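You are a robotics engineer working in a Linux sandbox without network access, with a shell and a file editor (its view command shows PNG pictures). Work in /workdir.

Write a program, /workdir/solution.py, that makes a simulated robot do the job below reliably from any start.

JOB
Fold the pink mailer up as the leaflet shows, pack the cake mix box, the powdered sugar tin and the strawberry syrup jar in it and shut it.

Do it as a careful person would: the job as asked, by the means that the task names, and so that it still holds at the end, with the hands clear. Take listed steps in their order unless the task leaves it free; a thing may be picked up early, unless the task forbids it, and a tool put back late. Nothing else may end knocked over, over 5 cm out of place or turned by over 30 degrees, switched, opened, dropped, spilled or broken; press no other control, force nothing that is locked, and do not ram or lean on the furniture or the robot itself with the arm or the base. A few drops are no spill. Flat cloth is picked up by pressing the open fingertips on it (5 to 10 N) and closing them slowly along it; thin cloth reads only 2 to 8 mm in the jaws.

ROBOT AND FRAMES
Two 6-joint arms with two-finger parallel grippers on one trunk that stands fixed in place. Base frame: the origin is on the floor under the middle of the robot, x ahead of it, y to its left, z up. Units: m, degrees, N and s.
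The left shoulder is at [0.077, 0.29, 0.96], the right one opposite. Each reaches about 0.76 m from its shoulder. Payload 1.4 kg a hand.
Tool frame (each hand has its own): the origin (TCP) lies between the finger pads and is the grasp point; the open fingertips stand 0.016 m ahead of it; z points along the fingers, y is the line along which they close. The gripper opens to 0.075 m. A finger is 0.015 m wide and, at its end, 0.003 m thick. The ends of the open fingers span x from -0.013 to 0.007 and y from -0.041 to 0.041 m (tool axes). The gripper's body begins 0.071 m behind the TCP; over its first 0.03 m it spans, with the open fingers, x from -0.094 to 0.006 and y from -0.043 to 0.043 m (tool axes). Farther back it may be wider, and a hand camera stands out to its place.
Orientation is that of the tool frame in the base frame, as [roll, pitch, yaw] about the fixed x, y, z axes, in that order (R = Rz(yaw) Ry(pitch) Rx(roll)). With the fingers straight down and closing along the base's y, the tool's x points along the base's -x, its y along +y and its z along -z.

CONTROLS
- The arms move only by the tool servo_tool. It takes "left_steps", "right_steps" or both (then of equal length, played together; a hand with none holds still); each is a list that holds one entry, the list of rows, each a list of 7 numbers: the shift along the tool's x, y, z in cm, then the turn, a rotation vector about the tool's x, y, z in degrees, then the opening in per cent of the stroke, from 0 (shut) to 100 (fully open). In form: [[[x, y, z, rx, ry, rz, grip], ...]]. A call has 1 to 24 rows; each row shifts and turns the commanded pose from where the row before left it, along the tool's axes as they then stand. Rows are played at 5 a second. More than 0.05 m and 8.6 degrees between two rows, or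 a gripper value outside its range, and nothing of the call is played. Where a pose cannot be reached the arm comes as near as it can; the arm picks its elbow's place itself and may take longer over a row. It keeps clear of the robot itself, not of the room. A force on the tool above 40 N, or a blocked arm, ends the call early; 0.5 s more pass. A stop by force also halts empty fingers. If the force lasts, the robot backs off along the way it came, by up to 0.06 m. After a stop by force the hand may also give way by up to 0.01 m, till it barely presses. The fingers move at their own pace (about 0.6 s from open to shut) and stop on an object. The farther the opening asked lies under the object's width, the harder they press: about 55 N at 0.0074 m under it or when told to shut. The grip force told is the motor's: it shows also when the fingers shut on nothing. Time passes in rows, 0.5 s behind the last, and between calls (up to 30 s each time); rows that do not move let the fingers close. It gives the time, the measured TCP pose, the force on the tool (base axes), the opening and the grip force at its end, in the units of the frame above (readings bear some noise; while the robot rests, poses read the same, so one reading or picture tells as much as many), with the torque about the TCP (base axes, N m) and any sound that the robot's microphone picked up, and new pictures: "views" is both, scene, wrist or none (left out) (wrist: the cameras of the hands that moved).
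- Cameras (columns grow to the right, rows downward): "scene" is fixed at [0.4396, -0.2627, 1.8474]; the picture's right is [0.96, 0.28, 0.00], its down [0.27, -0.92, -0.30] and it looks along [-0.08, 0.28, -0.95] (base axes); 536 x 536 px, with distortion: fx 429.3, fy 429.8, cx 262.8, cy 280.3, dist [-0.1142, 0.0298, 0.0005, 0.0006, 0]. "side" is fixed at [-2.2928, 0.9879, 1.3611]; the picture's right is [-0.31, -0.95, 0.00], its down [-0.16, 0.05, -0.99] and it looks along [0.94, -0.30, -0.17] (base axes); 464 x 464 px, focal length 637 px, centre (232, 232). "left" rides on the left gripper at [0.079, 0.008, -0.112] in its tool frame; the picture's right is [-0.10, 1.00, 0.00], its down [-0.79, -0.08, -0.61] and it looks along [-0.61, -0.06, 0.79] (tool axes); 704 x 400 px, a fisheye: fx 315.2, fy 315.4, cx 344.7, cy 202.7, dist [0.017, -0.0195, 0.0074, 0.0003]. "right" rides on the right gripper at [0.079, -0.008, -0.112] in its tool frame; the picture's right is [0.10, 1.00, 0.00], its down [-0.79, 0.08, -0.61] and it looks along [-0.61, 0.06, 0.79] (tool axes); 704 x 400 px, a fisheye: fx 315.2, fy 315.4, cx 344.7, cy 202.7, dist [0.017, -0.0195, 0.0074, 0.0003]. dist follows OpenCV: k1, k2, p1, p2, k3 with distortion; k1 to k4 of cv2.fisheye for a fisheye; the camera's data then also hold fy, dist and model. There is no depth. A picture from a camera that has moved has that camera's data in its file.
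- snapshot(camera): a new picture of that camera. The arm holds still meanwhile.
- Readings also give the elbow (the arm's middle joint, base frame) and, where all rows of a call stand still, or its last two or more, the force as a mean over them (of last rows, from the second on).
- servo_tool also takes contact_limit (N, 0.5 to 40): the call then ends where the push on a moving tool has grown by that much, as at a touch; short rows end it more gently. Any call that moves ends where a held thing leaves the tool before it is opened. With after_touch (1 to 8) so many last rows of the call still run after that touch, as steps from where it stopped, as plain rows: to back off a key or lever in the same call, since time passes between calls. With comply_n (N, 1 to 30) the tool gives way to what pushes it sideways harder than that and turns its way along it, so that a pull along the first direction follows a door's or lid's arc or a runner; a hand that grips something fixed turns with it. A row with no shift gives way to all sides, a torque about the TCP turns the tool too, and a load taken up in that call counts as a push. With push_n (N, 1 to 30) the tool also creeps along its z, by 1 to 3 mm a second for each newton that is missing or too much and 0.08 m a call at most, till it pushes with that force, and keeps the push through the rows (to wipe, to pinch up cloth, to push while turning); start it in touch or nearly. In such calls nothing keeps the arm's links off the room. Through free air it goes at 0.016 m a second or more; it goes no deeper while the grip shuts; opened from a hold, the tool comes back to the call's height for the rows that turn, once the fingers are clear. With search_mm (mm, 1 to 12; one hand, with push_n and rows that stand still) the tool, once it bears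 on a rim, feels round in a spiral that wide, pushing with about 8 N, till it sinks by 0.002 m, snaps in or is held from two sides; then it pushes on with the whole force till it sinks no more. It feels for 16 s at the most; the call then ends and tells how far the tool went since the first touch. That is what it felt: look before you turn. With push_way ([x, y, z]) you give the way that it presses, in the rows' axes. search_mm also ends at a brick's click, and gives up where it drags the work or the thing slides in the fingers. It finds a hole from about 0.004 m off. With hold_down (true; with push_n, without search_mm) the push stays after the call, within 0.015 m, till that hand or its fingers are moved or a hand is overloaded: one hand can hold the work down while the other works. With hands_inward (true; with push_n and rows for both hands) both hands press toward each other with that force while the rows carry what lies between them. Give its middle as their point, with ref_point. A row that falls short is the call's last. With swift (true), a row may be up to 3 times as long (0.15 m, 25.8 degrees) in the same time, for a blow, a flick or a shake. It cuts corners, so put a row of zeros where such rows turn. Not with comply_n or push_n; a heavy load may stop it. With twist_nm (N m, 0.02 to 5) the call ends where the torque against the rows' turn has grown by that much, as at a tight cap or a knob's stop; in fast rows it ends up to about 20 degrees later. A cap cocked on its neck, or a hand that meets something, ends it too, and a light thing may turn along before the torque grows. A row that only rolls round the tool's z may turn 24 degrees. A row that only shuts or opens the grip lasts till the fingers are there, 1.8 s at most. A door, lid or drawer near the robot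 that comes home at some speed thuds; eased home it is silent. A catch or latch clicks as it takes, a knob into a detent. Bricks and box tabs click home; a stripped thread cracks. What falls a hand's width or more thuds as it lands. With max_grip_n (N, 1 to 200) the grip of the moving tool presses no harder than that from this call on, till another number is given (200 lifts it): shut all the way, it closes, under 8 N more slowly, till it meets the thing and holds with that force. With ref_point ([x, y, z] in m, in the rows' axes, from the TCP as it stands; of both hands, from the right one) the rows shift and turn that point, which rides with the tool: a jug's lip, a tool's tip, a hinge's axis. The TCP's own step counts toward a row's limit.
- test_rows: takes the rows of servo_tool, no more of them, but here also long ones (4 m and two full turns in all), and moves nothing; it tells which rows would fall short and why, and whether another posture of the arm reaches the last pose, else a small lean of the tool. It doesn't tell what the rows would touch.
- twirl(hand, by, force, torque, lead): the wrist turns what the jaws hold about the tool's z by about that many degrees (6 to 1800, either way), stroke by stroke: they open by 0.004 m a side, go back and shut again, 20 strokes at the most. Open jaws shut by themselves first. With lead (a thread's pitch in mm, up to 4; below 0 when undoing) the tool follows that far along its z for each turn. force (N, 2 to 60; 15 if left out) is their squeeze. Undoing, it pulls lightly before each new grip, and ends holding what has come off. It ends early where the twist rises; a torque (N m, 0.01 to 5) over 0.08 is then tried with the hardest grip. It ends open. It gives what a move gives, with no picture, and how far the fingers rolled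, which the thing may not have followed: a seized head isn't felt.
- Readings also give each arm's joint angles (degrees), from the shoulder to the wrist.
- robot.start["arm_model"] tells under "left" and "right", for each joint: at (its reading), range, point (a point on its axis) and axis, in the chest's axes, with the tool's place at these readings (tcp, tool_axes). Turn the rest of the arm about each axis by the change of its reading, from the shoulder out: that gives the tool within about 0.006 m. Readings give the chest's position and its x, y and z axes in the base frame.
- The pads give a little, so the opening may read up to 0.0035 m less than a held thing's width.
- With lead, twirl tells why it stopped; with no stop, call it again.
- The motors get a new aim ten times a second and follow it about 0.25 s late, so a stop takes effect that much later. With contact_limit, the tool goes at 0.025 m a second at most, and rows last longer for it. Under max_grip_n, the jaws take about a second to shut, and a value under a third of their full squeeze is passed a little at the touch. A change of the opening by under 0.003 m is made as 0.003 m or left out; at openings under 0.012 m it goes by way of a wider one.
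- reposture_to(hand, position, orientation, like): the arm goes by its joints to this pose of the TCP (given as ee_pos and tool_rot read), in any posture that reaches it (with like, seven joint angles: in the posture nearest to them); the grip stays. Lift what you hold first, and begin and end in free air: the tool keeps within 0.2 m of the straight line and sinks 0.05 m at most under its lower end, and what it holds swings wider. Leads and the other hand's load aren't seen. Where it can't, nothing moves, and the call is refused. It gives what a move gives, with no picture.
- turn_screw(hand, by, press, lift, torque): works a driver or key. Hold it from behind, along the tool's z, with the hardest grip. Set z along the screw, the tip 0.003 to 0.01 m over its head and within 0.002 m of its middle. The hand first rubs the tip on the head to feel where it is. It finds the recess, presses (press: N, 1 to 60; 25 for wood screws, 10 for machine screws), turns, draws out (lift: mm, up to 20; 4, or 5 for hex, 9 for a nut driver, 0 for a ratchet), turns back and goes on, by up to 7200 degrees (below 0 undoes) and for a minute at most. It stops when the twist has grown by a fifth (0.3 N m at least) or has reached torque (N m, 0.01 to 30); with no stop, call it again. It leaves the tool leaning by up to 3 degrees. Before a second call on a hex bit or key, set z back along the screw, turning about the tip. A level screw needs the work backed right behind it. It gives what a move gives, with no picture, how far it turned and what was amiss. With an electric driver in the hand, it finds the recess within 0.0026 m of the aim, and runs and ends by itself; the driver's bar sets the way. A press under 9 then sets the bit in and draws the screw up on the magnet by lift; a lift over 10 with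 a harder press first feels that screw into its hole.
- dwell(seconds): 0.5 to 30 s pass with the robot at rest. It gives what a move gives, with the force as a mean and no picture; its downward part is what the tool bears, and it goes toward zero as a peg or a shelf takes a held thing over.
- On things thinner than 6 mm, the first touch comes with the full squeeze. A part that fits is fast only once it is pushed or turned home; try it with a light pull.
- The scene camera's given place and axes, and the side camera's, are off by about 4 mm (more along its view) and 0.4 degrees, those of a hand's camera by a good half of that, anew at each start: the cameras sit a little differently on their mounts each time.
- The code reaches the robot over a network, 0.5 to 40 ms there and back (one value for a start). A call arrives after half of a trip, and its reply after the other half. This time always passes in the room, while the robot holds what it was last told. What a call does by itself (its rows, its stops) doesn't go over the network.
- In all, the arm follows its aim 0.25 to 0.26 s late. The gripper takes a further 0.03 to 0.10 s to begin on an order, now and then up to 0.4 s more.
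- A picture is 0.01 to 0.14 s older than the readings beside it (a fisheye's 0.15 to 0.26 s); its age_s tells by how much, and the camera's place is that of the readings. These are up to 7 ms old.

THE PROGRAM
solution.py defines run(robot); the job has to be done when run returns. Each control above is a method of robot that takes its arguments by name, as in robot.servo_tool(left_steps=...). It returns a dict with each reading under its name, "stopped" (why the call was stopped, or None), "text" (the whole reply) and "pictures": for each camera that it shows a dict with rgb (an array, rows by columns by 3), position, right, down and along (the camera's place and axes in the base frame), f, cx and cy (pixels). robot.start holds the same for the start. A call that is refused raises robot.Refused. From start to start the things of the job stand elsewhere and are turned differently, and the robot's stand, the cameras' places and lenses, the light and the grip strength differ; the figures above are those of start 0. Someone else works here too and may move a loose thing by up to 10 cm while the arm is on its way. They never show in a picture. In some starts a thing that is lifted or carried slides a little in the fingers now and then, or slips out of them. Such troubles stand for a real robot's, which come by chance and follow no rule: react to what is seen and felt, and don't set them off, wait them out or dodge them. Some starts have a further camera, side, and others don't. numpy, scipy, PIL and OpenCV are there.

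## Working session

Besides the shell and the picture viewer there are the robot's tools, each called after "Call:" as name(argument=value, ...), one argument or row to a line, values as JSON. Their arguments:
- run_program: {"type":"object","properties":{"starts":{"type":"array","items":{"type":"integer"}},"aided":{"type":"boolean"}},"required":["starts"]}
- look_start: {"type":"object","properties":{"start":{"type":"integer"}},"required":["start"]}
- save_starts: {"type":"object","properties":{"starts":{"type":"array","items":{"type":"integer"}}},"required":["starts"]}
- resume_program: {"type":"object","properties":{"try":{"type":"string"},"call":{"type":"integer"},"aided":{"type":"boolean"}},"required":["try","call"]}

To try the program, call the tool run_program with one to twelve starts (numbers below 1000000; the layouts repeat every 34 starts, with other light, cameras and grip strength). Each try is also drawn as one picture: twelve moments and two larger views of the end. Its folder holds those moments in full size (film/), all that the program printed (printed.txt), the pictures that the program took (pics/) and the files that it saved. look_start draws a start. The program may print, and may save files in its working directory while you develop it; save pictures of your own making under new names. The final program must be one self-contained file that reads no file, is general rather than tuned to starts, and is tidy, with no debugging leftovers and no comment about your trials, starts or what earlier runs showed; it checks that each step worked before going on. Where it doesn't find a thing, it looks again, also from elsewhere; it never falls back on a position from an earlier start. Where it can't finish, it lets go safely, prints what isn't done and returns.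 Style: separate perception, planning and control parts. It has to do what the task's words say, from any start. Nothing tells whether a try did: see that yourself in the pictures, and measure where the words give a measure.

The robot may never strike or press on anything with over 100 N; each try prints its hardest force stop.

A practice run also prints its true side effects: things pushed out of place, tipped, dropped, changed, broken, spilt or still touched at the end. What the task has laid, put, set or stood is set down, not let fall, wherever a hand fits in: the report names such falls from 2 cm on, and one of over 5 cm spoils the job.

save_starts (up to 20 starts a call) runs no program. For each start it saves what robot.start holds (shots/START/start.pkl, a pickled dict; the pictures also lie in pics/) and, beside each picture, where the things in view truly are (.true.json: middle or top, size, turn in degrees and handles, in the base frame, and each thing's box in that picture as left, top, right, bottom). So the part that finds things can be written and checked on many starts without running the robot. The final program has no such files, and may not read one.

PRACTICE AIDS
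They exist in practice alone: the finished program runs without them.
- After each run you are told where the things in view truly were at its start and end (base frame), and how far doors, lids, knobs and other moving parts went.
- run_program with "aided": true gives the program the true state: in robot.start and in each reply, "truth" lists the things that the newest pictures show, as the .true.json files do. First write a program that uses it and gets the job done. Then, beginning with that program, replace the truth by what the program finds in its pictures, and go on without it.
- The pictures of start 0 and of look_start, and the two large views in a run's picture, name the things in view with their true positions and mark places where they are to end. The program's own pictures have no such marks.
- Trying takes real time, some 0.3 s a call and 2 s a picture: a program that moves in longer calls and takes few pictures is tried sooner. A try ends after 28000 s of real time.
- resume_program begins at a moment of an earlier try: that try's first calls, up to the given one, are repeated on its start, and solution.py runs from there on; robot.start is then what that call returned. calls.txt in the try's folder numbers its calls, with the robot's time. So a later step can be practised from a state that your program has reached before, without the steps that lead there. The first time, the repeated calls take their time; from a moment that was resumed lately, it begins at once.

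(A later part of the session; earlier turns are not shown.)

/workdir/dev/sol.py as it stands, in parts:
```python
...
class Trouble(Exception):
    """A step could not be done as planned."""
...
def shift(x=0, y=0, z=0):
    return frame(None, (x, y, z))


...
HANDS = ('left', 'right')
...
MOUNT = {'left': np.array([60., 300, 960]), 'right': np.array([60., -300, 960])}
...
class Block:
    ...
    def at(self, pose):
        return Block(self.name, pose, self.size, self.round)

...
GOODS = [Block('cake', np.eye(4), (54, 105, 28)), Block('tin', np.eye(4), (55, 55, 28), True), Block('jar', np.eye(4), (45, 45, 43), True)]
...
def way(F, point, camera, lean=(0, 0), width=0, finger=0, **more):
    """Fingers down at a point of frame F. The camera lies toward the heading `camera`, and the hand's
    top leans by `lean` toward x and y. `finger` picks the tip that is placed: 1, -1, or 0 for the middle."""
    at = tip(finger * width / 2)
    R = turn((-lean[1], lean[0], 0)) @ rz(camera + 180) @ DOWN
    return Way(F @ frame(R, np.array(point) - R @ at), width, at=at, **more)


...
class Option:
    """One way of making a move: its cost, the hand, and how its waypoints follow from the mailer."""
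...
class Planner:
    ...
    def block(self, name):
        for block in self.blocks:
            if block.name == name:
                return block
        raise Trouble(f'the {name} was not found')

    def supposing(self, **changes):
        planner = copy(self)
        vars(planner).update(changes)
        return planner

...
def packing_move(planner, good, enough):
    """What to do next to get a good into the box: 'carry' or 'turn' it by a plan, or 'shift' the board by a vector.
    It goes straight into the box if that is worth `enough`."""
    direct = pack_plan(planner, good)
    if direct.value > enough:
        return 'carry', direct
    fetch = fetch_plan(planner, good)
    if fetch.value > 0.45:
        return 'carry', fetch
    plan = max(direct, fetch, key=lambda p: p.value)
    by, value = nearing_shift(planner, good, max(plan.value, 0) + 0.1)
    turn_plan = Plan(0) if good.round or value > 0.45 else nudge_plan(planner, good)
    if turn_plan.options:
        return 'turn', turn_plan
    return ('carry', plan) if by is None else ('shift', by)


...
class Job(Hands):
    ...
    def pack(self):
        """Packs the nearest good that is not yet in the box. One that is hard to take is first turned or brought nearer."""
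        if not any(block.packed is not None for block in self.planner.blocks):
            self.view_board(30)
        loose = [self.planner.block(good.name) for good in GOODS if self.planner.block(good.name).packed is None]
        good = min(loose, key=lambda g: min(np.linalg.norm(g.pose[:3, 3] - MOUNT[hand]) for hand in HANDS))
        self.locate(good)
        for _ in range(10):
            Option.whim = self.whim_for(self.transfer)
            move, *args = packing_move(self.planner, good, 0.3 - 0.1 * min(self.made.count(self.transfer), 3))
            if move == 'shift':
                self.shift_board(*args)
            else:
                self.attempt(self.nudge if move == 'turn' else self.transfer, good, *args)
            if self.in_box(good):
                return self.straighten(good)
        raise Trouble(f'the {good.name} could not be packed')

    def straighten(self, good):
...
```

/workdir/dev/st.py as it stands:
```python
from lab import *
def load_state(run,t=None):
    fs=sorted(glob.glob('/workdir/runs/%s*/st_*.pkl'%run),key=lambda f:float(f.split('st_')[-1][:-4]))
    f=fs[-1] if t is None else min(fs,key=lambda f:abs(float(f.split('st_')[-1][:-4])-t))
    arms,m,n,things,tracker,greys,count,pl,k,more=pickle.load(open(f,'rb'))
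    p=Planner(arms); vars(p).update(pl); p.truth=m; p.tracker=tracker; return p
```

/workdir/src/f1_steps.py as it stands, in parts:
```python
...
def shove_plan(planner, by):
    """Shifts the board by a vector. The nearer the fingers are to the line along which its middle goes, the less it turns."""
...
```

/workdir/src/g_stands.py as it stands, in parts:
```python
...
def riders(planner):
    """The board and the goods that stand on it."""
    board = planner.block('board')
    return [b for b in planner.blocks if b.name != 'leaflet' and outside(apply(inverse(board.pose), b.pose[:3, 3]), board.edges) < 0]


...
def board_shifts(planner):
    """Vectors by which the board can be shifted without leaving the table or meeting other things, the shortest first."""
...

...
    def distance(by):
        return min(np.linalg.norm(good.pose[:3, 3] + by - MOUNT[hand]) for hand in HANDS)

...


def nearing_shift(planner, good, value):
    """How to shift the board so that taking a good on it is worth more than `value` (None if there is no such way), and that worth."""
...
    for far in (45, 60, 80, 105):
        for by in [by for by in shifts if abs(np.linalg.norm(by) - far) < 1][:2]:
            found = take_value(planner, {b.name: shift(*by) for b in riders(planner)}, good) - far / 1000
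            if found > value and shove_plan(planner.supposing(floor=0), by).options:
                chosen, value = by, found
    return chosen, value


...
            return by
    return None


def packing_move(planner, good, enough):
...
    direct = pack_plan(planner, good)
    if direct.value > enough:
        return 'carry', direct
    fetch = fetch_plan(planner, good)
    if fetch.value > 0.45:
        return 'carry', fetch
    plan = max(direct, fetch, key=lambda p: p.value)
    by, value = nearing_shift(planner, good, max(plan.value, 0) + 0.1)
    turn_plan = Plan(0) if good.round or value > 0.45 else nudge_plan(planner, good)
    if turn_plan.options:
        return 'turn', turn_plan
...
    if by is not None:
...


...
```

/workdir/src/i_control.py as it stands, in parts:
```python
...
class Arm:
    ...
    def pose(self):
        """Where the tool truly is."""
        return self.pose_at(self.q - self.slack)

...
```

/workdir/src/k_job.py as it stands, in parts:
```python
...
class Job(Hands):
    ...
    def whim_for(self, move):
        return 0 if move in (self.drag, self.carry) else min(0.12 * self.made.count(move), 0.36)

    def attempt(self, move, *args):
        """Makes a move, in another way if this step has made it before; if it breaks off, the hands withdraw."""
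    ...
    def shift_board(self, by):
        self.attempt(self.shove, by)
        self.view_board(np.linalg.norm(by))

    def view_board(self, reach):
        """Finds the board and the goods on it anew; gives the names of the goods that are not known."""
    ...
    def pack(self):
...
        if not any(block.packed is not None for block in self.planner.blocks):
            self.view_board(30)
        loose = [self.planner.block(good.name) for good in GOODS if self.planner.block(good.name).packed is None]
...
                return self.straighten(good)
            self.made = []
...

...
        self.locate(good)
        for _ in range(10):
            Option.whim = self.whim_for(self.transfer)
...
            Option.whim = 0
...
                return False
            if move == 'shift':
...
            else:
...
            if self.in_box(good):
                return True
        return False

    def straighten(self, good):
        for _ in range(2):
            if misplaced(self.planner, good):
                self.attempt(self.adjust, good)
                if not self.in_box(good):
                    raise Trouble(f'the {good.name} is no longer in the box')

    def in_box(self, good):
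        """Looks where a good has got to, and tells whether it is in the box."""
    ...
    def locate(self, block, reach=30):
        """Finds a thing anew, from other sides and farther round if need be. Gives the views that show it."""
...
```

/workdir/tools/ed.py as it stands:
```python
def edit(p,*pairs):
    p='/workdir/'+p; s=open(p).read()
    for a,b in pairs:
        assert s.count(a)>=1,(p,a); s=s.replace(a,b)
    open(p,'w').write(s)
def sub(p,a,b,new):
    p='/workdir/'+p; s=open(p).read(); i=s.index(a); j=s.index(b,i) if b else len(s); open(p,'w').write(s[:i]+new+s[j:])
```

```bash
cd /workdir; sed -n 90,277p src/f0_planning.py; cat src/e_eyes.py | sed -n 1,110p
```

```text
    return (least + 3 - one[0].spare - other[0].spare) / 15


PARKED = {hand: way(np.eye(4), (250, 400 * s, 980), 180 + 20 * s) for hand, s in zip(HANDS, SIDES)}


class Option:
    """One way of making a move: its cost, the hand, and how its waypoints follow from the mailer."""

    whim = 0.0      # how much chance adds to the costs, so that a move that has failed is made in another way
    random = np.random.default_rng(0)

    def __init__(self, cost, hand, make, *args):
        self.cost, self.hand, self.make, self.args = cost + Option.whim * Option.random.random(), hand, make, args

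    def ways(self, mailer):
        return self.make(mailer, *self.args)


@dataclass
class Plan:
    """The options that were chosen, one a hand. Its value is the room that they leave, less their cost."""
    value: float
    options: tuple = ()

    def ways(self, mailer):
        return {option.hand: option.ways(mailer) for option in self.options}


class Planner:
    """Rates and chooses ways for the arms among the mailer and the blocks."""

    def __init__(self, arms):
        self.arms = arms
        self.mailer = None
        self.blocks = []
        self.table = None       # lines round the part of the table that things were seen to stand on
        self.keeper = None      # the hand that keeps hold of the mailer
        self.floor = -0.6       # the least value of a plan

    def block(self, name):
        for block in self.blocks:
            if block.name == name:
                return block
        raise Trouble(f'the {name} was not found')

    def supposing(self, **changes):
        planner = copy(self)
        vars(planner).update(changes)
        return planner

    def rate(self, hand, ways, beat=-np.inf):
        """The least room along the waypoints (1 at most), and their stances. Gives up below `beat`."""
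        stances, worst = [], 1.0
        for w in ways:
            stances.append(Stance(self.arms[hand], w))
            worst = min(worst, stances[-1].ease())
            if worst <= beat:
                return worst, stances
        for w, stance in zip(ways, stances):
            mailer = Mailer(w.carry @ self.mailer.pose, {**self.mailer.angles, **w.angles})
            worst = min(worst, stance.clearance(mailer, self.blocks, w.touch, w.room, w.shy))
            if worst <= beat:
                break
        return worst, stances

    def best(self, options, beside=(), floor=None, rated=None):
        """The plan of the best option. `beside` are stances of the other arm; `rated` keeps ratings from call to call."""
        plan = Plan(self.floor if floor is None else floor)
        if self.keeper and not beside:
            beside = [Stance(self.arms[self.keeper], self.arms[self.keeper].goal)]
        for option in sorted(options, key=lambda o: o.cost):
            if 1 - option.cost <= plan.value:
                break
            if option.hand == self.keeper:
                continue
            if rated is None:
                room, stances = self.rate(option.hand, option.ways(self.mailer), plan.value + option.cost)
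            else:
                if option not in rated:
                    rated[option] = self.rate(option.hand, option.ways(self.mailer), plan.value + option.cost)
                room, stances = rated[option]
            if beside and room - option.cost > plan.value:
                room = min(room, arms_gap(stances, beside))
            if room - option.cost > plan.value:
                plan = Plan(room - option.cost, (option,))
        return plan

    def best_pair(self, workers, helpers):
        """The plan of the best of the workers' options together with one of the helpers' for the other hand."""
        ranked, rated, plan = [], {}, Plan(self.floor)
        for option in workers:
            room, stances = self.rate(option.hand, option.ways(self.mailer), self.floor + option.cost)
            ranked.append((room - option.cost, option, stances))
        for own, option, stances in sorted(ranked, key=lambda r: -r[0]):
            if own <= plan.value:
                break
            helps = self.best([o for o in helpers if o.hand != option.hand], stances, plan.value, rated)
            if helps.options:
                plan = Plan(min(own, helps.value), (option, *helps.options))
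        return plan

    def route(self, goals, attempt=0):
        """Waypoints that take the hands in `goals` there through free air: hand -> list, of equal lengths; or None."""
        rng = np.random.default_rng(attempt)
        for extra, wanted in ((0, 20), (4, 14)) if attempt == 0 else ((4, 25), (4, 14), (6, 10), (10, 6)):
            nodes = {hand: self._stops(hand, goals.get(hand), extra, rng) for hand in HANDS}
            legs = {}
            path = self._search(nodes, lambda a, b: self._free(nodes, legs, a, b, wanted))
            if path:
                return {hand: [w for a, b in zip(path, path[1:]) for w in legs[hand, a[k], b[k]][0]]
                        for k, hand in enumerate(HANDS) if hand in goals}
        return None

    def _stops(self, hand, goal, extra, rng):
        """Joint angles and widths of the start, the goal and places to pass by."""
        arm = self.arms[hand]
        ends = [arm.goal] + ([goal] if goal else [])
        passes = []
        if goal:
            for end in ends:
                passes += [end.moved(np.eye(4), z=60), end.moved(end.pose, z=-60), end.moved(end.pose, z=-50).moved(np.eye(4), z=110)]
                folded = np.r_[arm.joints(end.pose)[0][0], arm.joints(PARKED[hand].pose)[0][1:]]
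                passes.append(Way(arm.pose_at(folded), end.width))
            passes.append(replace(PARKED[hand], width=goal.width))
            for k in range(extra):
                near = blend(ends[k % 2].pose, PARKED[hand].pose, rng.uniform(0, 0.7))
                passes.append(Way(shift(*rng.normal((0, 0, 50), 50)) @ near, ends[k % 2].width))
        stops = [(*arm.joints(w.pose), w.width) for w in ends + passes]
        return [(q, width) for k, (q, room, width) in enumerate(stops) if k < len(ends) or room > 3]

    @staticmethod
    def _search(nodes, free):
        """Shortest path over pairs of stops; legs are tested only when they are about to be used."""
        Q = [np.array([q for q, _ in nodes[hand]]) for hand in HANDS]
        cost = [np.abs((q[:, None] - q) * (1, 1, 1, .6, .6, .4)).max(-1) for q in Q]
        pairs = list(product(*(range(len(q)) for q in Q)))
        goal = tuple(min(1, len(q) - 1) for q in Q)

        def length(a, b):
            parts = [cost[k][a[k], b[k]] for k in (0, 1)]
            return max(parts) + 0.3 * min(parts) + 0.05

        queue, seen = [(0, 0, [(0, 0)])], set()
        while queue:
            _, gone, path = heappop(queue)
            if path[-1] in seen or (len(path) > 1 and not free(*path[-2:])):
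                continue
            if path[-1] == goal:
                return path
            seen.add(path[-1])
            for pair in pairs:
                if pair not in seen:
                    far = gone + length(path[-1], pair)
                    heappush(queue, (far + length(pair, goal), far, path + [pair]))
        return None

    def _free(self, nodes, legs, a, b, wanted, count=12):
        for k, hand in enumerate(HANDS):
            if (hand, a[k], b[k]) not in legs:
                arm, (qa, wa), (qb, wb) = self.arms[hand], nodes[hand][a[k]], nodes[hand][b[k]]
                ways = [Way(arm.pose_at(qa + (qb - qa) * t), wa + (wb - wa) * t) for t in np.linspace(0, 1, count + 1)]
                stances = [Stance(arm, w) for w in ways]
                ends = a[k] == 0, b[k] == 1
                ok = a[k] == b[k] or (self._keeps([2 * s.ease() for s in stances], *ends) and self._clear(arm, ways, ends, wanted))
                legs[hand, a[k], b[k]] = ways[1:], stances, ok
        (_, left, left_ok), (_, right, right_ok) = (legs[hand, a[k], b[k]] for k, hand in enumerate(HANDS))
        gaps = [arms_gap([one], [other]) * 15 / wanted for one, other in zip(left, right)] if left_ok and right_ok else None
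        return bool(gaps) and self._keeps(gaps, a == (0, 0), all(k == min(1, len(nodes[hand]) - 1) for k, hand in zip(b, HANDS)))

    def _clear(self, arm, ways, ends, wanted):
        """Whether an arm keeps off the things on a leg, which is tried at short intervals."""
        length = sum(apart(a.pose, b.pose) @ np.array([1, 2]) for a, b in zip(ways, ways[1:]))
        parts = np.linspace(0, 1, 2 + int(length / 450))[1:]
        ways = ways[:1] + [blend_ways(a, b, t) for a, b in zip(ways, ways[1:]) for t in parts]
        rooms = [Stance(arm, w).clearance(self.mailer, self.blocks, (), wanted, 0.6 * wanted) for w in ways]
        return self._keeps(rooms, *ends, max(1.5, length / 110))

    @staticmethod
    def _keeps(rooms, from_start, to_goal, gain=1.5):
        """Whether a leg keeps its room. At the route's ends it may have as little as they have; it has to `gain` so much over its length."""
        needed = np.ones(len(rooms))
        fade = np.linspace(0, gain, len(rooms))
        if from_start:
            needed = np.minimum(needed, rooms[0] - 0.1 + fade)
        if to_goal:
            needed = np.minimum(needed, rooms[-1] - 0.1 + fade[::-1])
        return bool((np.array(rooms) >= needed).all())
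# ---------------------------------------------------------------------------------------------
# Perception: looking
# ---------------------------------------------------------------------------------------------

SURE = 0.42     # the quality from which a thing counts as found


class Eyes:
    """Takes pictures with the hands' cameras, and keeps what the arms and the planner know up to date."""

    def __init__(self, rig, planner):
        self.rig, self.planner, self.tracker = rig, planner, Tracker()
        self.greys = {hand: [] for hand in HANDS}
        self.publish()

    def view(self, hand, picture=None):
        arms, greys = self.rig.arms, self.greys[hand]
        view = View(picture or self.rig.picture(hand), arms[hand], arms[OTHER[hand]], np.median(greys, axis=0) if len(greys) > 4 else None)
        greys += [view.grey] * (len(greys) <= 4)
        return view

    def publish(self):
        for hand, arm in self.rig.arms.items():
            arm.recalibrate(self.tracker.state[Tracker.ERRORS[hand]])
        self.planner.mailer = self.tracker.mailer()
        for block in self.planner.blocks:
            if block.packed is not None:
                block.pose = self.planner.mailer.pose @ block.packed

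    def expect(self, angles, doubt):
        for name, angle in angles.items():
            self.tracker.bent(name, angle, doubt)
        self.publish()

    def pushed(self, shift_by, turn_by, bend_by=0.0, pose=None):
        self.tracker.shaken(shift_by, turn_by, bend_by, pose)
        self.publish()

    def follow(self, views, loose=(), reach=130):
        """Corrects what is known of the mailer; tells whether the views show it within `reach` of where it was."""
        self.tracker.shaken(0.3, 0.1, 0.1)
        seen = self.tracker.correct(views, loose, reach)
        self.publish()
        return seen

    def decide(self, views, cases):
        """Follows the mailer on each of several assumptions about its creases, and keeps what the views bear out best."""
        results = []
        for angles in cases:
            tracker = deepcopy(self.tracker)
            for name, angle in angles.items():
                tracker.bent(name, angle, 8)
            tracker.correct(views)
            found, due = tracker.support(views)
            results.append((found - 0.55 * due, tracker))
        self.tracker = max(results, key=lambda r: r[0])[1]
        self.publish()

    def misfit(self, views, angles):
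        """The share of the mailer's rim that the views do not bear out, if its creases stand at just these angles."""
        tracker = deepcopy(self.tracker)
        for name, angle in angles.items():
            tracker.bent(name, angle, 0.3)
        tracker.locked = set(NAMES)
        tracker.correct(views)
        found, due = tracker.support(views)
        return 1 - found / (due + 1)

    def discover(self, views):
        """Seeks the flat blank anywhere in front of the robot."""
        self.tracker = Tracker()
        seen = self.tracker.correct(views, (), 350, 180)
        self.publish()
        return seen

    def find(self, block, views, reach, spin, rise=0):
        """Seeks a thing round where it was; if the views show it, it is noted there. Gives the quality,
        with an allowance for a thing in the box, whose walls shade and hide a part of it."""
        found, quality = max((find_block(block, view, reach, spin, self.tracker.random, rise) for view in views), key=lambda f: f[1], default=(block, 0))
        quality *= 1.7 if block.name in PLACES and self.planner.mailer.holds(found) else 1
        if quality > SURE:
            block.pose = found.pose
        return quality

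    def take_stock(self, views):
        """Seeks the leaflet and the board, and the goods on that."""
        mailer = self.planner.mailer
        leaflet, board = LEAFLET.at(mailer.pose @ shift(y=450)), BOARD.at(BOARD.pose)
        qualities = {leaflet: self.find(leaflet, [view.without(mailer) for view in views], 320, 55), board: self.find(board, views, 400, 90)}
        self.planner.blocks = [block for block, quality in qualities.items() if quality > SURE]
        if qualities[board] > SURE:
            self.find_goods(GOODS, views)

    def find_goods(self, goods, views):
        """Seeks goods on the board; gives those that the views do not show."""
        board, missing = self.planner.block('board'), []
        for good in goods:
            sought = good.at(board.pose @ shift(z=board.size[2]))
            if self.find(sought, views, 135, 180) <= SURE:
                missing.append(good)
            elif good.name in [block.name for block in self.planner.blocks]:
                self.planner.block(good.name).pose = sought.pose
            else:
                self.planner.blocks.append(sought)
        return missing

    def mark_table(self):
        """Notes the part of the table that things are seen to stand on."""
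        feet = [apply(self.planner.mailer.pose, RIM_POINT)] + [block.corners() for block in self.planner.blocks]
        self.planner.table = ConvexHull(np.vstack(feet)[:, :2]).equations
```

```bash
cd /workdir; cat > /tmp/e1.py <<'EOF'
from ed import *
edit('src/g_stands.py',
('''def nearing_shift(planner, good, value):
    """How to shift the board so that taking a good on it is worth more than `value` (None if there is no such way), and that worth."""
    def distance(by):
        return min(np.linalg.norm(good.pose[:3, 3] + by - MOUNT[hand]) for hand in HANDS)

    chosen = None
    shifts = sorted(board_shifts(planner), key=distance) if good in riders(planner) else []
    for far in (45, 60, 80, 105):
''','''def shifts_for(planner, good):
    """The board's shifts that take a good along, first those that bring it nearest to an arm."""
    def distance(by):
        return min(np.linalg.norm(good.pose[:3, 3] + by - MOUNT[hand]) for hand in HANDS)

    return sorted(board_shifts(planner), key=distance) if good in riders(planner) else []


def nearing_shift(planner, good, value):
    """How to shift the board so that taking a good on it is worth more than `value` (None if there is no such way), and that worth."""
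    chosen, shifts = None, shifts_for(planner, good)
    for far in (45, 60, 80, 105):
'''),
('''def packing_move(planner, good, enough):
    """What to do next to get a good into the box: 'carry' or 'turn' it by a plan, or 'shift' the board by a vector.
    It goes straight into the box if that is worth `enough`."""
''','''def freeing_shift(planner, good):
    """How to shift the board so that a good on it has a way into the box, straight or by a nearer spot; None if none has."""
    for by in [by for by in shifts_for(planner, good) if np.linalg.norm(by) > 40][:20]:
        supposed = planner.supposing(floor=0.2, blocks=[b.at(shift(*by) @ b.pose) if b in riders(planner) else b for b in planner.blocks])
        if shove_plan(planner.supposing(floor=0.1), by).options and any(plan(supposed, supposed.block(good.name)).options for plan in (pack_plan, fetch_plan)):
            return by
    return None


def packing_move(planner, good, enough):
    """What to do next to get a good into the box: 'carry' or 'turn' it by a plan, or 'shift' the board by a vector;
    None if there is no way. It goes straight into the box if that is worth `enough`."""
'''),
('''    return ('carry', plan) if by is None else ('shift', by)
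''','''    if by is None and plan.value < 0:
        by = freeing_shift(planner, good)
    if by is not None:
        return 'shift', by
    return ('carry', plan) if plan.options else None
'''))
edit('src/k_job.py',
('''        """Packs the nearest good that is not yet in the box. One that is hard to take is first turned or brought nearer."""
        if not any(block.packed is not None for block in self.planner.blocks):
            self.view_board(30)
        loose = [self.planner.block(good.name) for good in GOODS if self.planner.block(good.name).packed is None]
        good = min(loose, key=lambda g: min(np.linalg.norm(g.pose[:3, 3] - MOUNT[hand]) for hand in HANDS))
        self.locate(good)
        for _ in range(10):
            Option.whim = self.whim_for(self.transfer)
            move, *args = packing_move(self.planner, good, 0.3 - 0.1 * min(self.made.count(self.transfer), 3))
            if move == 'shift':
                self.shift_board(*args)
            else:
                self.attempt(self.nudge if move == 'turn' else self.transfer, good, *args)
            if self.in_box(good):
                return self.straighten(good)
        raise Trouble(f'the {good.name} could not be packed')
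''','''        """Packs one more good: the nearest one that there is a way to pack."""
        if not any(block.packed is not None for block in self.planner.blocks):
            self.view_board(30)
        loose = [self.planner.block(good.name) for good in GOODS if self.planner.block(good.name).packed is None]
        for good in sorted(loose, key=lambda g: min(np.linalg.norm(g.pose[:3, 3] - MOUNT[hand]) for hand in HANDS)):
            if self.put_in(good):
                return self.straighten(good)
            self.made = []
        raise Trouble(f"the {' and the '.join(good.name for good in loose)} could not be packed")

    def put_in(self, good):
        """Tells whether a good has got into the box. One that is hard to take is first turned or brought nearer."""
        self.locate(good)
        for _ in range(10):
            Option.whim = self.whim_for(self.transfer)
            move, how = packing_move(self.planner, good, 0.3 - 0.1 * min(self.made.count(self.transfer), 3)) or (None, None)
            Option.whim = 0
            if move is None:
                return False
            if move == 'shift':
                self.shift_board(how)
            else:
                self.attempt(self.nudge if move == 'turn' else self.transfer, good, how)
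            if self.in_box(good):
                return True
        return False
'''))
EOF
PYTHONPATH=tools python3 /tmp/e1.py && cat tools/exp && cat > /tmp/t5.py <<'EOF'
import sys; sys.path.insert(0,'/workdir/dev')
from st import *
p=load_state('105_start315',643.1)
good=p.block('cake')
t=time.process_time(); print(packing_move(p,good,0.3), time.process_time()-t)
EOF
sed -n 1,30p dev/lab.py
```

```text
#!/bin/bash
# exp "ARGS of Lab" : writes a dev solution.py
cat > /workdir/solution.py <<F
import os; os.environ['OMP_NUM_THREADS']=os.environ['OPENBLAS_NUM_THREADS']='1'
import sys; sys.path.insert(0,'/workdir/dev')
from lab import *
def run(robot): Lab(robot,$1).play()
F
import sys,os,pickle,glob,time,traceback
sys.path[:0]=['/workdir/dev','/workdir/tools']
for f in sorted(glob.glob('/workdir/src/*.py')): exec(compile(open(f).read(),f,'exec'))
from PIL import Image
np.set_printoptions(precision=1,suppress=True,linewidth=190)
TN={'front wall':'front','back wall':'back','lid':'lid','front flap':'flap','flap':'flap','lid flap':'flap','tuck flap':'flap'}
for s_,n_ in((1,'right'),(-1,'left')):
    for a_,b_ in(('front ear',)*2,('back ear',)*2,('outer wall','outer'),('wall top','rim'),('inner wall','inner'),('lid wing','wing'),('wing','wing')): TN[n_+' '+a_]=(b_,s_)
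def vec(v): return '('+','.join('%.0f'%x for x in v).replace('-0','0')+')'
def short(n): return n[:2] if isinstance(n,str) else 'lr'[n[1]>0]+'.'+''.join(w[:2] for w in n[0].split())
def true_mailer(things,old=None):
    T={t['name'].replace('pink mailer ',''):t for t in things}; ang=dict(old.angles) if old else {}
    for k,t in T.items():
        if 'now' in t: ang[TN[k]]=t['now']
    A=[];B=[]
    for k,v in{'front wall':(0,-66.5),'back wall':(0,66.5),'right outer wall':(108.2,0),'left outer wall':(-108.2,0),'pink mailer':(0,0)}.items():
        if k in T: A.append(v); B.append(np.array(T[k].get('pivot',T[k]['centre'])[:2])*1000)
    if len(A)<2: return Mailer(old.pose,ang) if old else None
    A=np.array(A);B=np.array(B);a=A-A.mean(0);b=B-B.mean(0)
    th=np.degrees(np.arctan2((a[:,0]*b[:,1]-a[:,1]*b[:,0]).sum(),(a*b).sum()))
    return Mailer(frame(rz(th),[*(B.mean(0)-rz(th)[:2,:2]@A.mean(0)),740]),ang)
def describe(m): return 'M(%.0f,%.0f,%.1f) '%(*m.pose[:2,3],heading(m.pose))+' '.join('%s=%.0f'%(short(k),v) for k,v in m.angles.items() if abs(v)>1.5)
class Tap:
    """wraps robot: keeps truth, numbers calls, saves pictures with state"""
    def __init__(s,robot): s.r=robot; s.start=robot.start; s.Refused=robot.Refused; s.m=None; s.n=s.m_n=0; s.things={}; s.rig=None; s.note(robot.start)
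    def note(s,r):
        if 't' in r: s.last=r
        if r.get('truth'):
            s.m=true_mailer(r['truth'],s.m); s.things.update({t['name']:t for t in r['truth']})
    def __getattr__(s,k):
```

```bash
cd /workdir; OMP_NUM_THREADS=1 python3 /tmp/t5.py 2>&1 | tail -5; cat tools/sum; sed -n 30,140p dev/lab.py
```

```text
('shift', array([  7.8, -44.3,   0. ])) 52.555807272
#!/bin/bash
# sum RUN : short summary of each start of a run
for d in /workdir/runs/$1_*; do echo "### $(basename $d)"; grep -E "^==|^!!|broke|stopped [a-z ]*:|Not done|END|FAILED|Error|stay where" $d/log.txt | grep -v "left the tool" | sed -E 's/^== ([0-9]+) .* t=([0-9]+) call.*/\1@\2/; s/; the commanded pose.*//; s/\(the readings are from after the stop\)//; s/the force on the tool passed its limit at/F/' | grep -v "broke off: stopped" | awk '/^[0-9]+@/{printf "%s ",$0;next}{print substr($0,1,130)}'; done
    def __getattr__(s,k):
        def f(**a):
            r=getattr(s.r,k)(**a); s.n+=1; s.m_n=s.n if k=='servo_tool' else s.m_n; s.note(r) if k!='test_rows' else 0
            if k=='test_rows' and 'row ' in r['text'][6:] and 'short' in r['text']: print('!?',s.last['t'],*[l[:1]+' '+l[l.find('(row'):][:85] for l in r['text'].split('\n') if 'short' in l])
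            if k!='test_rows':
                if r['stopped'] or 'short' in r['text']: print('!!',r['t'],(r['stopped'] or '').split(';')[0][11:],*[l[-75:] for l in r['text'].split('\n') if 'short' in l])
            for l in r['text'].split('\n'):
                if any(k in l.lower() for k in('sound','hear','click','thud','microph')): print('    %.1f'%s.last['t'],k[:4],l)
            return r
        return f
class LabEyes(Eyes):
    def view(s,hand,picture=None):
        picture=picture or s.rig.picture(hand); v=Eyes.view(s,hand,picture); s.count=getattr(s,'count',0)+1; v.tag='%03d%s'%(s.count,hand[0]); t=s.rig.robot
        pickle.dump((picture,s.rig.arms,hand,s.greys[hand],s.tracker.state,s.tracker.cov,t.m,t.things,s.planner.blocks),open('v_%s.pkl'%v.tag,'wb')); return v
    def tell(s,tag,views,ok,before):
        m,t=s.planner.mailer,s.rig.robot.m; o=[]; c=place_of(m.pose)-before
        sup=[(v.tag,*s.tracker.support([v])) for v in views]; o+=['%s:%d/%d'%x for x in sup if not ok or x[1]<.8*x[2] or x[2]<40]
        if np.abs(c*(1,1,2)).max()>7: o.append('c'+vec(c))
        if t:
            d=place_of(m.pose)-place_of(t.pose)
            if np.abs((d-getattr(s,'d',99))*(1,1,2)).max()>4: s.d=d; o.append('d'+vec(d))
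            e={n:m.angle(n)-t.angle(n) for n in NAMES[1:]}
            for k in SIDES: e['inner',k]+=e.pop(('rim',k))
            o+=['%s%+.0f'%(short(n),x) for n,x in e.items() if abs(x)>2.5+2*(kind(n)=='inner')]
        news=s.job.news(None if t else m)
        if o or news or not ok: print('  ',views[0].tag[:3],'' if ok else 'FAILED',*o,'|',news)
    def follow(s,views,loose=(),reach=130):
        b=place_of(s.planner.mailer.pose); ok=Eyes.follow(s,views,loose,reach); s.tell('look',views,ok,b); return ok
    def discover(s,views):
        b=place_of(s.planner.mailer.pose); ok=Eyes.discover(s,views); s.tell('discover',views,ok,b); return ok
    def find(s,block,views,*a):
        b=place_of(block.pose); q=Eyes.find(s,block,views,*a); t=[t for n,t in s.rig.robot.things.items() if block.name in n.split() and 'centre' in t]
        print('   find',block.name,views[-1].tag,'%.2f'%q,vec(np.r_[place_of(block.pose),block.pose[2,3]-740]),*['d'+vec(block.pose[:2,3]-1000*np.array(t['centre'][:2])) for t in t[:1]]); return q
class Lab(Job):
    def __init__(s,robot,run=None,call=0,stop=99,probe=True,pre=''):
        sys.stdout=open('log.txt','w',buffering=1); s.robot=Tap(robot); s.pre=pre; s.stop,s.probe,s.seen,s.first,s.clock=stop,probe,[],0,time.process_time()
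        Job.__init__(s,Rig(s.robot)); s.eyes=LabEyes(s.rig,s.planner); s.eyes.job=s; s.rig.trace=lambda h,x: s.note('  x'+vec(x),s.mailer.pose,h,truth=s.probe>1)
        if run:
            t=robot.start['t']; f=min(glob.glob('/workdir/runs/%s*/st_*.pkl'%run),key=lambda f:abs(float(f.split('st_')[-1][:-4])-t))
            arms,s.robot.m,s.robot.n,s.robot.things,s.eyes.tracker,s.eyes.greys,s.eyes.count,pl,s.first,more=pickle.load(open(f,'rb')); print('resume',t,f[-13:],'step',s.first)
            s.robot.n=s.robot.m_n=call or s.robot.n; s.eyes.tracker.locked=getattr(s.eyes.tracker,'locked',set()); s.arms.update(arms); vars(s.planner).update(pl); vars(s).update(more); s.eyes.publish()
    def save(s):
        pickle.dump((s.arms,s.robot.m,s.robot.m_n,s.robot.things,s.eyes.tracker,s.eyes.greys,getattr(s.eyes,'count',0),{k:v for k,v in vars(s.planner).items() if k!='arms'},s.k,
                     {k:v for k,v in vars(s).items() if k in('home',)}),open('st_%.1f.pkl'%s.robot.last['t'],'wb'))
    def begin(s,k,step,args):
        s.k=k; s.save(); print('== %d %s%s t=%.0f call %d cpu %.0f'%(k,step.__name__,args,s.robot.last['t'],s.robot.m_n,time.process_time()-s.clock))
        if k>=s.stop: raise SystemExit
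    def attempt(s,move,*a):
        s.save(); print(' -%d'%s.robot.m_n,end=''); return Job.attempt(s,move,*a)
    def play(s):
        try: s.made,s.shunned,s.k=[],[],s.first; exec(s.pre,globals(),{'s':s}); s.work()
        except SystemExit: pass
        except Exception: print(traceback.format_exc()[-900:])
        print('END t=%.0f'%s.robot.last['t'],describe(s.robot.m) if s.robot.m else '')
    def news(s,m=None):
        m=m or s.robot.m; o=[]; seen=s.seen=s.seen or {'p':0}
        if np.abs((place_of(m.pose)-seen['p'])*(1,1,2)).max()>3.5: seen['p']=place_of(m.pose); o.append('M'+vec(seen['p']))
        for n in NAMES[1:]:
            if abs(m.angle(n)-seen.get(n,0))>1.6: seen[n]=m.angle(n); o.append('%s=%.0f'%(short(n),seen[n]))
        return ' '.join(o)
    def note(s,tag,*a,truth=0):
        if not a or isinstance(a[0],Way): return print(' ',tag,' || '.join(show(s.planner,w) for w in a))
        if truth and s.probe and s.robot.m: s.robot.snapshot(camera='scene')
        if s.probe>2: print('pic',s.robot.n+1); s.robot.snapshot(camera=a[1])
        F,o=a[0],''
        for h in a[1:]:
            r=s.arms[h]; o+=' %s e%s F%s w%.1f g%.0f'%(h[0].upper(),vec(-r.miss()@F[:3,:3]),vec(r.force@F[:3,:3]),r.width,s.robot.last[h+'_grip_force'])
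        print('    ',tag,o,'|',s.news() if s.robot.m else '',*(['%.1f/%.1f/%.1f'%(s.robot.m.angle(('outer',k)),s.robot.m.angle(('rim',k)),sum(s.robot.m.angle((n,k)) for n in('outer','rim','inner'))) for k in [SIDES[HANDS.index(a[1])]*-1]] if truth>1 and s.robot.m else []))
def load_view(f):
    pic,arms,hand,greys,state,cov,m,things,blocks=pickle.load(open(f,'rb')); tr=Tracker(); tr.state,tr.cov=state,cov
    v=View(pic,arms[hand],arms[OTHER[hand]],np.median(greys,axis=0) if len(greys)>4 else None); v.pic=pic; v.things=things; v.blocks=blocks; return v,tr,m
def guarded(f):
    def run(robot):
        try: f(robot)
        except Exception: print(traceback.format_exc()[-700:])
    return run
def fake(x,y,yaw,angles={}):
    arms={}
    for h in HANDS:
        T=PARKED[h].pose; arms[h]=Arm(h,{h+'_tool_rot':Rotation.from_matrix(T[:3,:3]).as_euler('xyz',degrees=True),h+'_ee_pos':T[:3,3]/1000,h+'_force':[0,0,0],h+'_gripper_width':0})
    p=Planner(arms); p.mailer=Mailer(frame(rz(yaw),(x,y,740)),dict(angles)); return p
def show(p,w):
    T=inverse(p.mailer.pose)@w.pose; z=-T[:3,2]; t=np.degrees(np.arccos(z[2])); return '%s cam%.0f lean%s'%(vec(apply(T,w.at)),heading(T),vec(z[:2]/max(np.hypot(*z[:2]),1e-9)*t))
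def why(p,hand,ways):
    """worst joint room, plate gap and nearest panel"""
    o=[]
    for i,w in enumerate(ways):
        st=Stance(p.arms[hand],w); q=np.degrees(p.arms[hand].joints(w.pose)[0]); m=p.mailer.bent(w.angles)
        c=st.clearance(m,p.blocks,w.touch,1); who=''
        if c<12:
            hp=hand_points(w.width); pts=np.vstack([apply(w.pose,hp),st.true[HAND_BALLS:]]); rad=np.r_[np.zeros(len(hp)),RADII[HAND_BALLS:]]; b=(1e9,'')
            for k,(n,F) in enumerate(m.frames().items()):
                l=apply(inverse(F),pts); g=np.hypot((l[:,:2]@EDGES[k][:,:2].T+EDGES[k][:,2]).max(1).clip(0),l[:,2]-1.5)-rad
                if n in w.touch or (w.touch and F[2,2]>.99 and abs(F[2,3]-740)<10): g[:2*len(FINGER)]=1e9
                j=g.argmin(); b=min(b,(g[j],short(n)+':'+(str(hp[j].astype(int).tolist()).replace(' ','') if j<len(hp) else 'B%d'%(j-len(hp)+HAND_BALLS))))
            who='%.0f'%c+(b[1] if b[0]-3<c+.5 else 'table')
        j=np.minimum(q-np.degrees(LOW),np.degrees(HIGH)-q).argmin()
        e=('j%d=%.0f/r%.0f'%(j,q[j],st.room) if st.room<7 else 'plate%.1f'%st.ease() if st.ease()<1 else '')
        if e or who: o.append('%d[%s %s]'%(i,e,who))
    return ' '.join(o)
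def why2(p,hand,ways,other):
    b=Stance(p.arms[OTHER[hand]],other); o=[]
    for i,w in enumerate(ways):
        a=Stance(p.arms[hand],w); g=np.minimum(cdist(a.read,b.read),cdist(a.true,b.true))-RADII[:,None]-RADII
        if g.min()<12: o.append('%d[%.0f %d-%d]'%(i,g.min(),*np.unravel_index(g.argmin(),g.shape)))
    return ' '.join(o)
```

```bash
cd /workdir; tools/exp "stop=99,probe=1"; cat solution.py; python3 -c "
import sys; sys.path.insert(0,'dev')
from lab import *
print('ok')"
```

```text
import os; os.environ['OMP_NUM_THREADS']=os.environ['OPENBLAS_NUM_THREADS']='1'
import sys; sys.path.insert(0,'/workdir/dev')
from lab import *
def run(robot): Lab(robot,stop=99,probe=1).play()
ok
```

Call:
run_program(
  starts=[315,318,319,321,324,325,326,327,328,329,330,331],
  aided=true,
)

```text
start 315: the program ran to its end; ended at 1245 s after 1209 calls; force stops 1, the hardest at 40 N; side effects: none; picture: runs/106_start315/film.png
truly, at the start (base frame, m): pink mailer middle [0.295, 0.187, 0.741], turned -71.0 degrees; cake mix box middle [0.608, -0.085, 0.766], turned 146.0 degrees; pink mailer inside top [0.299, 0.188, 0.743], turned -71.0 degrees; powdered sugar tin middle [0.674, -0.022, 0.766], turned 131.0 degrees; strawberry syrup jar middle [0.7, 0.062, 0.773], turned 143.0 degrees; pink mailer right inner wall middle [0.368, -0.025, 0.741], turned to 0.0 degrees (shut 90.0, open 0.0); pink mailer right wall top middle [0.355, 0.012, 0.741], turned to 0.0 degrees (shut 90.0, open 0.0); pink mailer right outer wall middle [0.342, 0.05, 0.741], turned to 0.0 degrees (shut 90.0, open 0.0); pink mailer right front ear middle [0.243, 0.026, 0.741], turned to -0.0 degrees (shut 90.0, open 0.0); pink mailer back wall middle [0.392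, 0.22, 0.741], turned to -0.0 degrees (shut 90.0, open 0.0); pink mailer left back ear middle [0.347, 0.347, 0.741], turned to 0.0 degrees (shut 90.0, open 0.0); pink mailer left outer wall middle [0.248, 0.324, 0.741], turned to 0.0 degrees (shut 90.0, open 0.0); pink mailer left wall top middle [0.235, 0.361, 0.741], turned to 0.0 degrees (shut 90.0, open 0.0); pink mailer left lid wing middle [0.448, 0.371, 0.741], turned to 0.0 degrees (shut 90.0, open 0.0); pink mailer lid middle [0.488, 0.253, 0.741], turned to 0.0 degrees (shut 90.0, open 0.0); pink mailer right back ear middle [0.435, 0.092, 0.741], turned to 0.0 degrees (shut 90.0, open 0.0)
truly, at the end (base frame, m): pink mailer middle [0.381, 0.059, 0.741], turned -89.0 degrees; cake mix box middle [0.383, 0.093, 0.757], turned -178.0 degrees; pink mailer inside top [0.385, 0.059, 0.743], turned -89.0 degrees; powdered sugar tin middle [0.413, 0.026, 0.757], turned 111.0 degrees; strawberry syrup jar middle [0.351, 0.023, 0.764], turned 82.0 degrees; pink mailer left wall top middle [0.378, 0.164, 0.814], turned to 93.5 degrees (shut 90.0, open 0.0); pink mailer left outer wall middle [0.378, 0.167, 0.778], turned to 89.6 degrees (shut 90.0, open 0.0); pink mailer left lid wing middle [0.379, 0.156, 0.785], turned to 89.2 degrees (shut 90.0, open 0.0); pink mailer left inner wall middle [0.378, 0.16, 0.778], turned to 86.0 degrees (shut 90.0, open 0.0); pink mailer left back ear middle [0.414, 0.165, 0.776], turned to 89.6 degrees (shut 90.0, open 0.0); mailer leaflet middle [0.595, 0.518, 0.873], turned -39.0 degrees; pink mailer lid middle [0.381, 0.059, 0.812], turned to 91.0 degrees (shut 90.0, open 0.0); pink mailer front wall middle [0.314, 0.058, 0.778], turned to 89.3 degrees (shut 90.0, open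 0.0); pink mailer tuck flap middle [0.317, 0.058, 0.777], turned to 88.7 degrees (shut 90.0, open 0.0); pink mailer right wall top middle [0.383, -0.046, 0.815], turned to 79.6 degrees (shut 90.0, open 0.0); pink mailer right front ear middle [0.346, -0.047, 0.777], turned to 89.6 degrees (shut 90.0, open 0.0)
truly, parts that move: pink mailer right inner wall turns from 90 (shut) to 0 (open) degrees: 0 at the start, 0 to 109.8 on the way, 99.7 at the end; pink mailer right wall top turns from 90 (shut) to 0 (open) degrees: 0 at the start, -0.1 to 98.1 on the way, 79.6 at the end; pink mailer right outer wall turns from 90 (shut) to 0 (open) degrees: 0 at the start, 0 to 90.4 on the way, 89.7 at the end; pink mailer right front ear turns from 90 (shut) to 0 (open) degrees: -0 at the start, -54.1 to 172 on the way, 89.6 at the end; pink mailer back wall turns from 90 (shut) to 0 (open) degrees: -0 at the start, -0 to 92 on the way, 91 at the end; pink mailer left back ear turns from 90 (shut) to 0 (open) degrees: 0 at the start, 0 to 161.8 on the way, 89.6 at the end; pink mailer left outer wall turns from 90 (shut) to 0 (open) degrees: 0 at the start, -0.1 to 90.4 on the way, 89.6 at the end; pink mailer left wall top turns from 90 (shut) to 0 (open) degrees: 0 at the start, -0.8 to 98.2 on the way, 93.5 at the end

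start 318: the program ran to its end; ended at 1052 s after 1052 calls; force stops 0; side effects: none; picture: runs/106_start318/film.png
truly, at the start (base frame, m): pink mailer middle [0.308, 0.157, 0.741], turned -114.0 degrees; cake mix box middle [0.571, -0.21, 0.766], turned -106.0 degrees; pink mailer inside top [0.312, 0.156, 0.743], turned -114.0 degrees; powdered sugar tin middle [0.491, -0.166, 0.766], turned -121.0 degrees; strawberry syrup jar middle [0.403, -0.167, 0.773], turned -109.0 degrees; pink mailer back wall middle [0.403, 0.116, 0.741], turned to -0.0 degrees (shut 90.0, open 0.0); pink mailer right outer wall middle [0.249, 0.025, 0.741], turned to 0.0 degrees (shut 90.0, open 0.0); pink mailer right back ear middle [0.346, -0.007, 0.741], turned to 0.0 degrees (shut 90.0, open 0.0); pink mailer front wall middle [0.214, 0.199, 0.741], turned to 0.0 degrees (shut 90.0, open 0.0); pink mailer right wall top middle [0.233, -0.012, 0.741], turned to 0.0 degrees (shut 90.0, open 0.0); pink mailer right front ear middle [0.16, 0.075, 0.741], turned to -0.0 degrees (shut 90.0, open 0.0); pink mailer lid middle [0.495, 0.075, 0.741], turned to 0.0 degrees (shut 90.0, open 0.0); pink mailer right inner wall middle [0.217, -0.048, 0.741], turned to 0.0 degrees (shut 90.0, open 0.0); pink mailer right lid wing middle [0.445, -0.04, 0.741], turned to 0.0 degrees (shut 90.0, open 0.0); pink mailer left outer wall middle [0.367, 0.29, 0.741], turned to 0.0 degrees (shut 90.0, open 0.0); pink mailer left back ear middle [0.456, 0.24, 0.741], turned to 0.0 degrees (shut 90.0, open 0.0)
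truly, at the end (base frame, m): pink mailer middle [0.377, 0.097, 0.741], turned -87.0 degrees; cake mix box middle [0.379, 0.134, 0.757], turned -176.0 degrees; pink mailer inside top [0.381, 0.098, 0.743], turned -87.0 degrees; powdered sugar tin middle [0.408, 0.065, 0.757], turned -107.0 degrees; strawberry syrup jar middle [0.349, 0.059, 0.764], turned -176.0 degrees; pink mailer left wall top middle [0.371, 0.202, 0.814], turned to 93.6 degrees (shut 90.0, open 0.0); pink mailer left front ear middle [0.334, 0.2, 0.777], turned to 89.6 degrees (shut 90.0, open 0.0); pink mailer left outer wall middle [0.371, 0.206, 0.778], turned to 89.6 degrees (shut 90.0, open 0.0); pink mailer left lid wing middle [0.372, 0.194, 0.785], turned to 91.5 degrees (shut 90.0, open 0.0); pink mailer left inner wall middle [0.371, 0.199, 0.778], turned to 85.8 degrees (shut 90.0, open 0.0); pink mailer left back ear middle [0.407, 0.204, 0.776], turned to 89.6 degrees (shut 90.0, open 0.0); pink mailer lid middle [0.377, 0.097, 0.812], turned to 91.0 degrees (shut 90.0, open 0.0); pink mailer front wall middle [0.31, 0.093, 0.778], turned to 89.3 degrees (shut 90.0, open 0.0); pink mailer tuck flap middle [0.313, 0.094, 0.777], turned to 88.6 degrees (shut 90.0, open 0.0); small goods board middle [0.491, -0.182, 0.746], turned -109.0 degrees; pink mailer back wall middle [0.443, 0.101, 0.778], turned to 91.0 degrees (shut 90.0, open 0.0)
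truly, parts that move: pink mailer back wall turns from 90 (shut) to 0 (open) degrees: -0 at the start, -0.1 to 92 on the way, 91 at the end; pink mailer right outer wall turns from 90 (shut) to 0 (open) degrees: 0 at the start, -0.4 to 90.4 on the way, 89.6 at the end; pink mailer right back ear turns from 90 (shut) to 0 (open) degrees: 0 at the start, 0 to 160.3 on the way, 89.6 at the end; pink mailer front wall turns from 90 (shut) to 0 (open) degrees: 0 at the start, 0 to 152.7 on the way, 89.3 at the end; pink mailer right wall top turns from 90 (shut) to 0 (open) degrees: 0 at the start, -1 to 94.7 on the way, 92 at the end; pink mailer right front ear turns from 90 (shut) to 0 (open) degrees: -0 at the start, -38.4 to 171.8 on the way, 89.6 at the end; pink mailer lid turns from 90 (shut) to 0 (open) degrees: 0 at the start, -7.1 to 91 on the way, 91 at the end; pink mailer right inner wall turns from 90 (shut) to 0 (open) degrees: 0 at the start, 0 to 107.6 on the way, 87.5 at the end

start 319: the program ran to its end; ended at 715 s after 700 calls; force stops 0; side effects: none; picture: runs/106_start319/film.png
truly, at the start (base frame, m): pink mailer middle [0.332, 0.172, 0.741], turned -31.0 degrees; cake mix box middle [0.543, -0.098, 0.766], turned 128.0 degrees; pink mailer inside top [0.334, 0.175, 0.743], turned -31.0 degrees; powdered sugar tin middle [0.625, -0.059, 0.766], turned 113.0 degrees; strawberry syrup jar middle [0.676, 0.014, 0.773], turned 125.0 degrees; pink mailer back wall middle [0.386, 0.26, 0.741], turned to -0.0 degrees (shut 90.0, open 0.0); pink mailer right front ear middle [0.395, 0.014, 0.741], turned to -0.0 degrees (shut 90.0, open 0.0); pink mailer front wall middle [0.279, 0.084, 0.741], turned to 0.0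 degrees (shut 90.0, open 0.0); pink mailer left outer wall middle [0.208, 0.247, 0.741], turned to 0.0 degrees (shut 90.0, open 0.0); pink mailer right outer wall middle [0.456, 0.096, 0.741], turned to 0.0 degrees (shut 90.0, open 0.0); pink mailer left back ear middle [0.27, 0.329, 0.741], turned to 0.0 degrees (shut 90.0, open 0.0); pink mailer right back ear middle [0.5, 0.188, 0.741], turned to 0.0 degrees (shut 90.0, open 0.0); pink mailer lid middle [0.439, 0.346, 0.741], turned to 0.0 degrees (shut 90.0, open 0.0); pink mailer left front ear middle [0.164, 0.155, 0.741], turned to -0.0 degrees (shut 90.0, open 0.0); pink mailer left wall top middle [0.174, 0.268, 0.741], turned to 0.0 degrees (shut 90.0, open 0.0); pink mailer right wall top middle [0.49, 0.075, 0.741], turned to 0.0 degrees (shut 90.0, open 0.0)
truly, at the end (base frame, m): pink mailer middle [0.387, 0.27, 0.742], turned -99.0 degrees; cake mix box middle [0.543, -0.098, 0.766], turned 128.0 degrees; pink mailer inside top [0.391, 0.269, 0.743], turned -99.0 degrees; powdered sugar tin middle [0.625, -0.059, 0.766], turned 113.0 degrees; strawberry syrup jar middle [0.676, 0.014, 0.773], turned 125.0 degrees; pink mailer left front ear middle [0.367, 0.379, 0.778], turned to 90.2 degrees (shut 90.0, open 0.0); pink mailer front wall middle [0.32, 0.281, 0.778], turned to 87.8 degrees (shut 90.0, open 0.0); pink mailer left outer wall middle [0.41, 0.413, 0.742], turned to 0.3 degrees (shut 90.0, open 0.0); pink mailer left wall top middle [0.417, 0.452, 0.742], turned to 0.0 degrees (shut 90.0, open 0.0); pink mailer left inner wall middle [0.423, 0.489, 0.754], turned to 19.1 degrees (shut 90.0, open 0.0); pink mailer left back ear middle [0.48, 0.364, 0.787], turned to 83.1 degrees (shut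 90.0, open 0.0); pink mailer right front ear middle [0.332, 0.173, 0.778], turned to 91.6 degrees (shut 90.0, open 0.0); pink mailer right inner wall middle [0.364, 0.136, 0.831], turned to 74.6 degrees (shut 90.0, open 0.0); pink mailer back wall middle [0.481, 0.254, 0.764], turned to 36.9 degrees (shut 90.0, open 0.0); pink mailer right wall top middle [0.361, 0.115, 0.801], turned to 4.3 degrees (shut 90.0, open 0.0); pink mailer right outer wall middle [0.365, 0.14, 0.77], turned to 50.6 degrees (shut 90.0, open 0.0)
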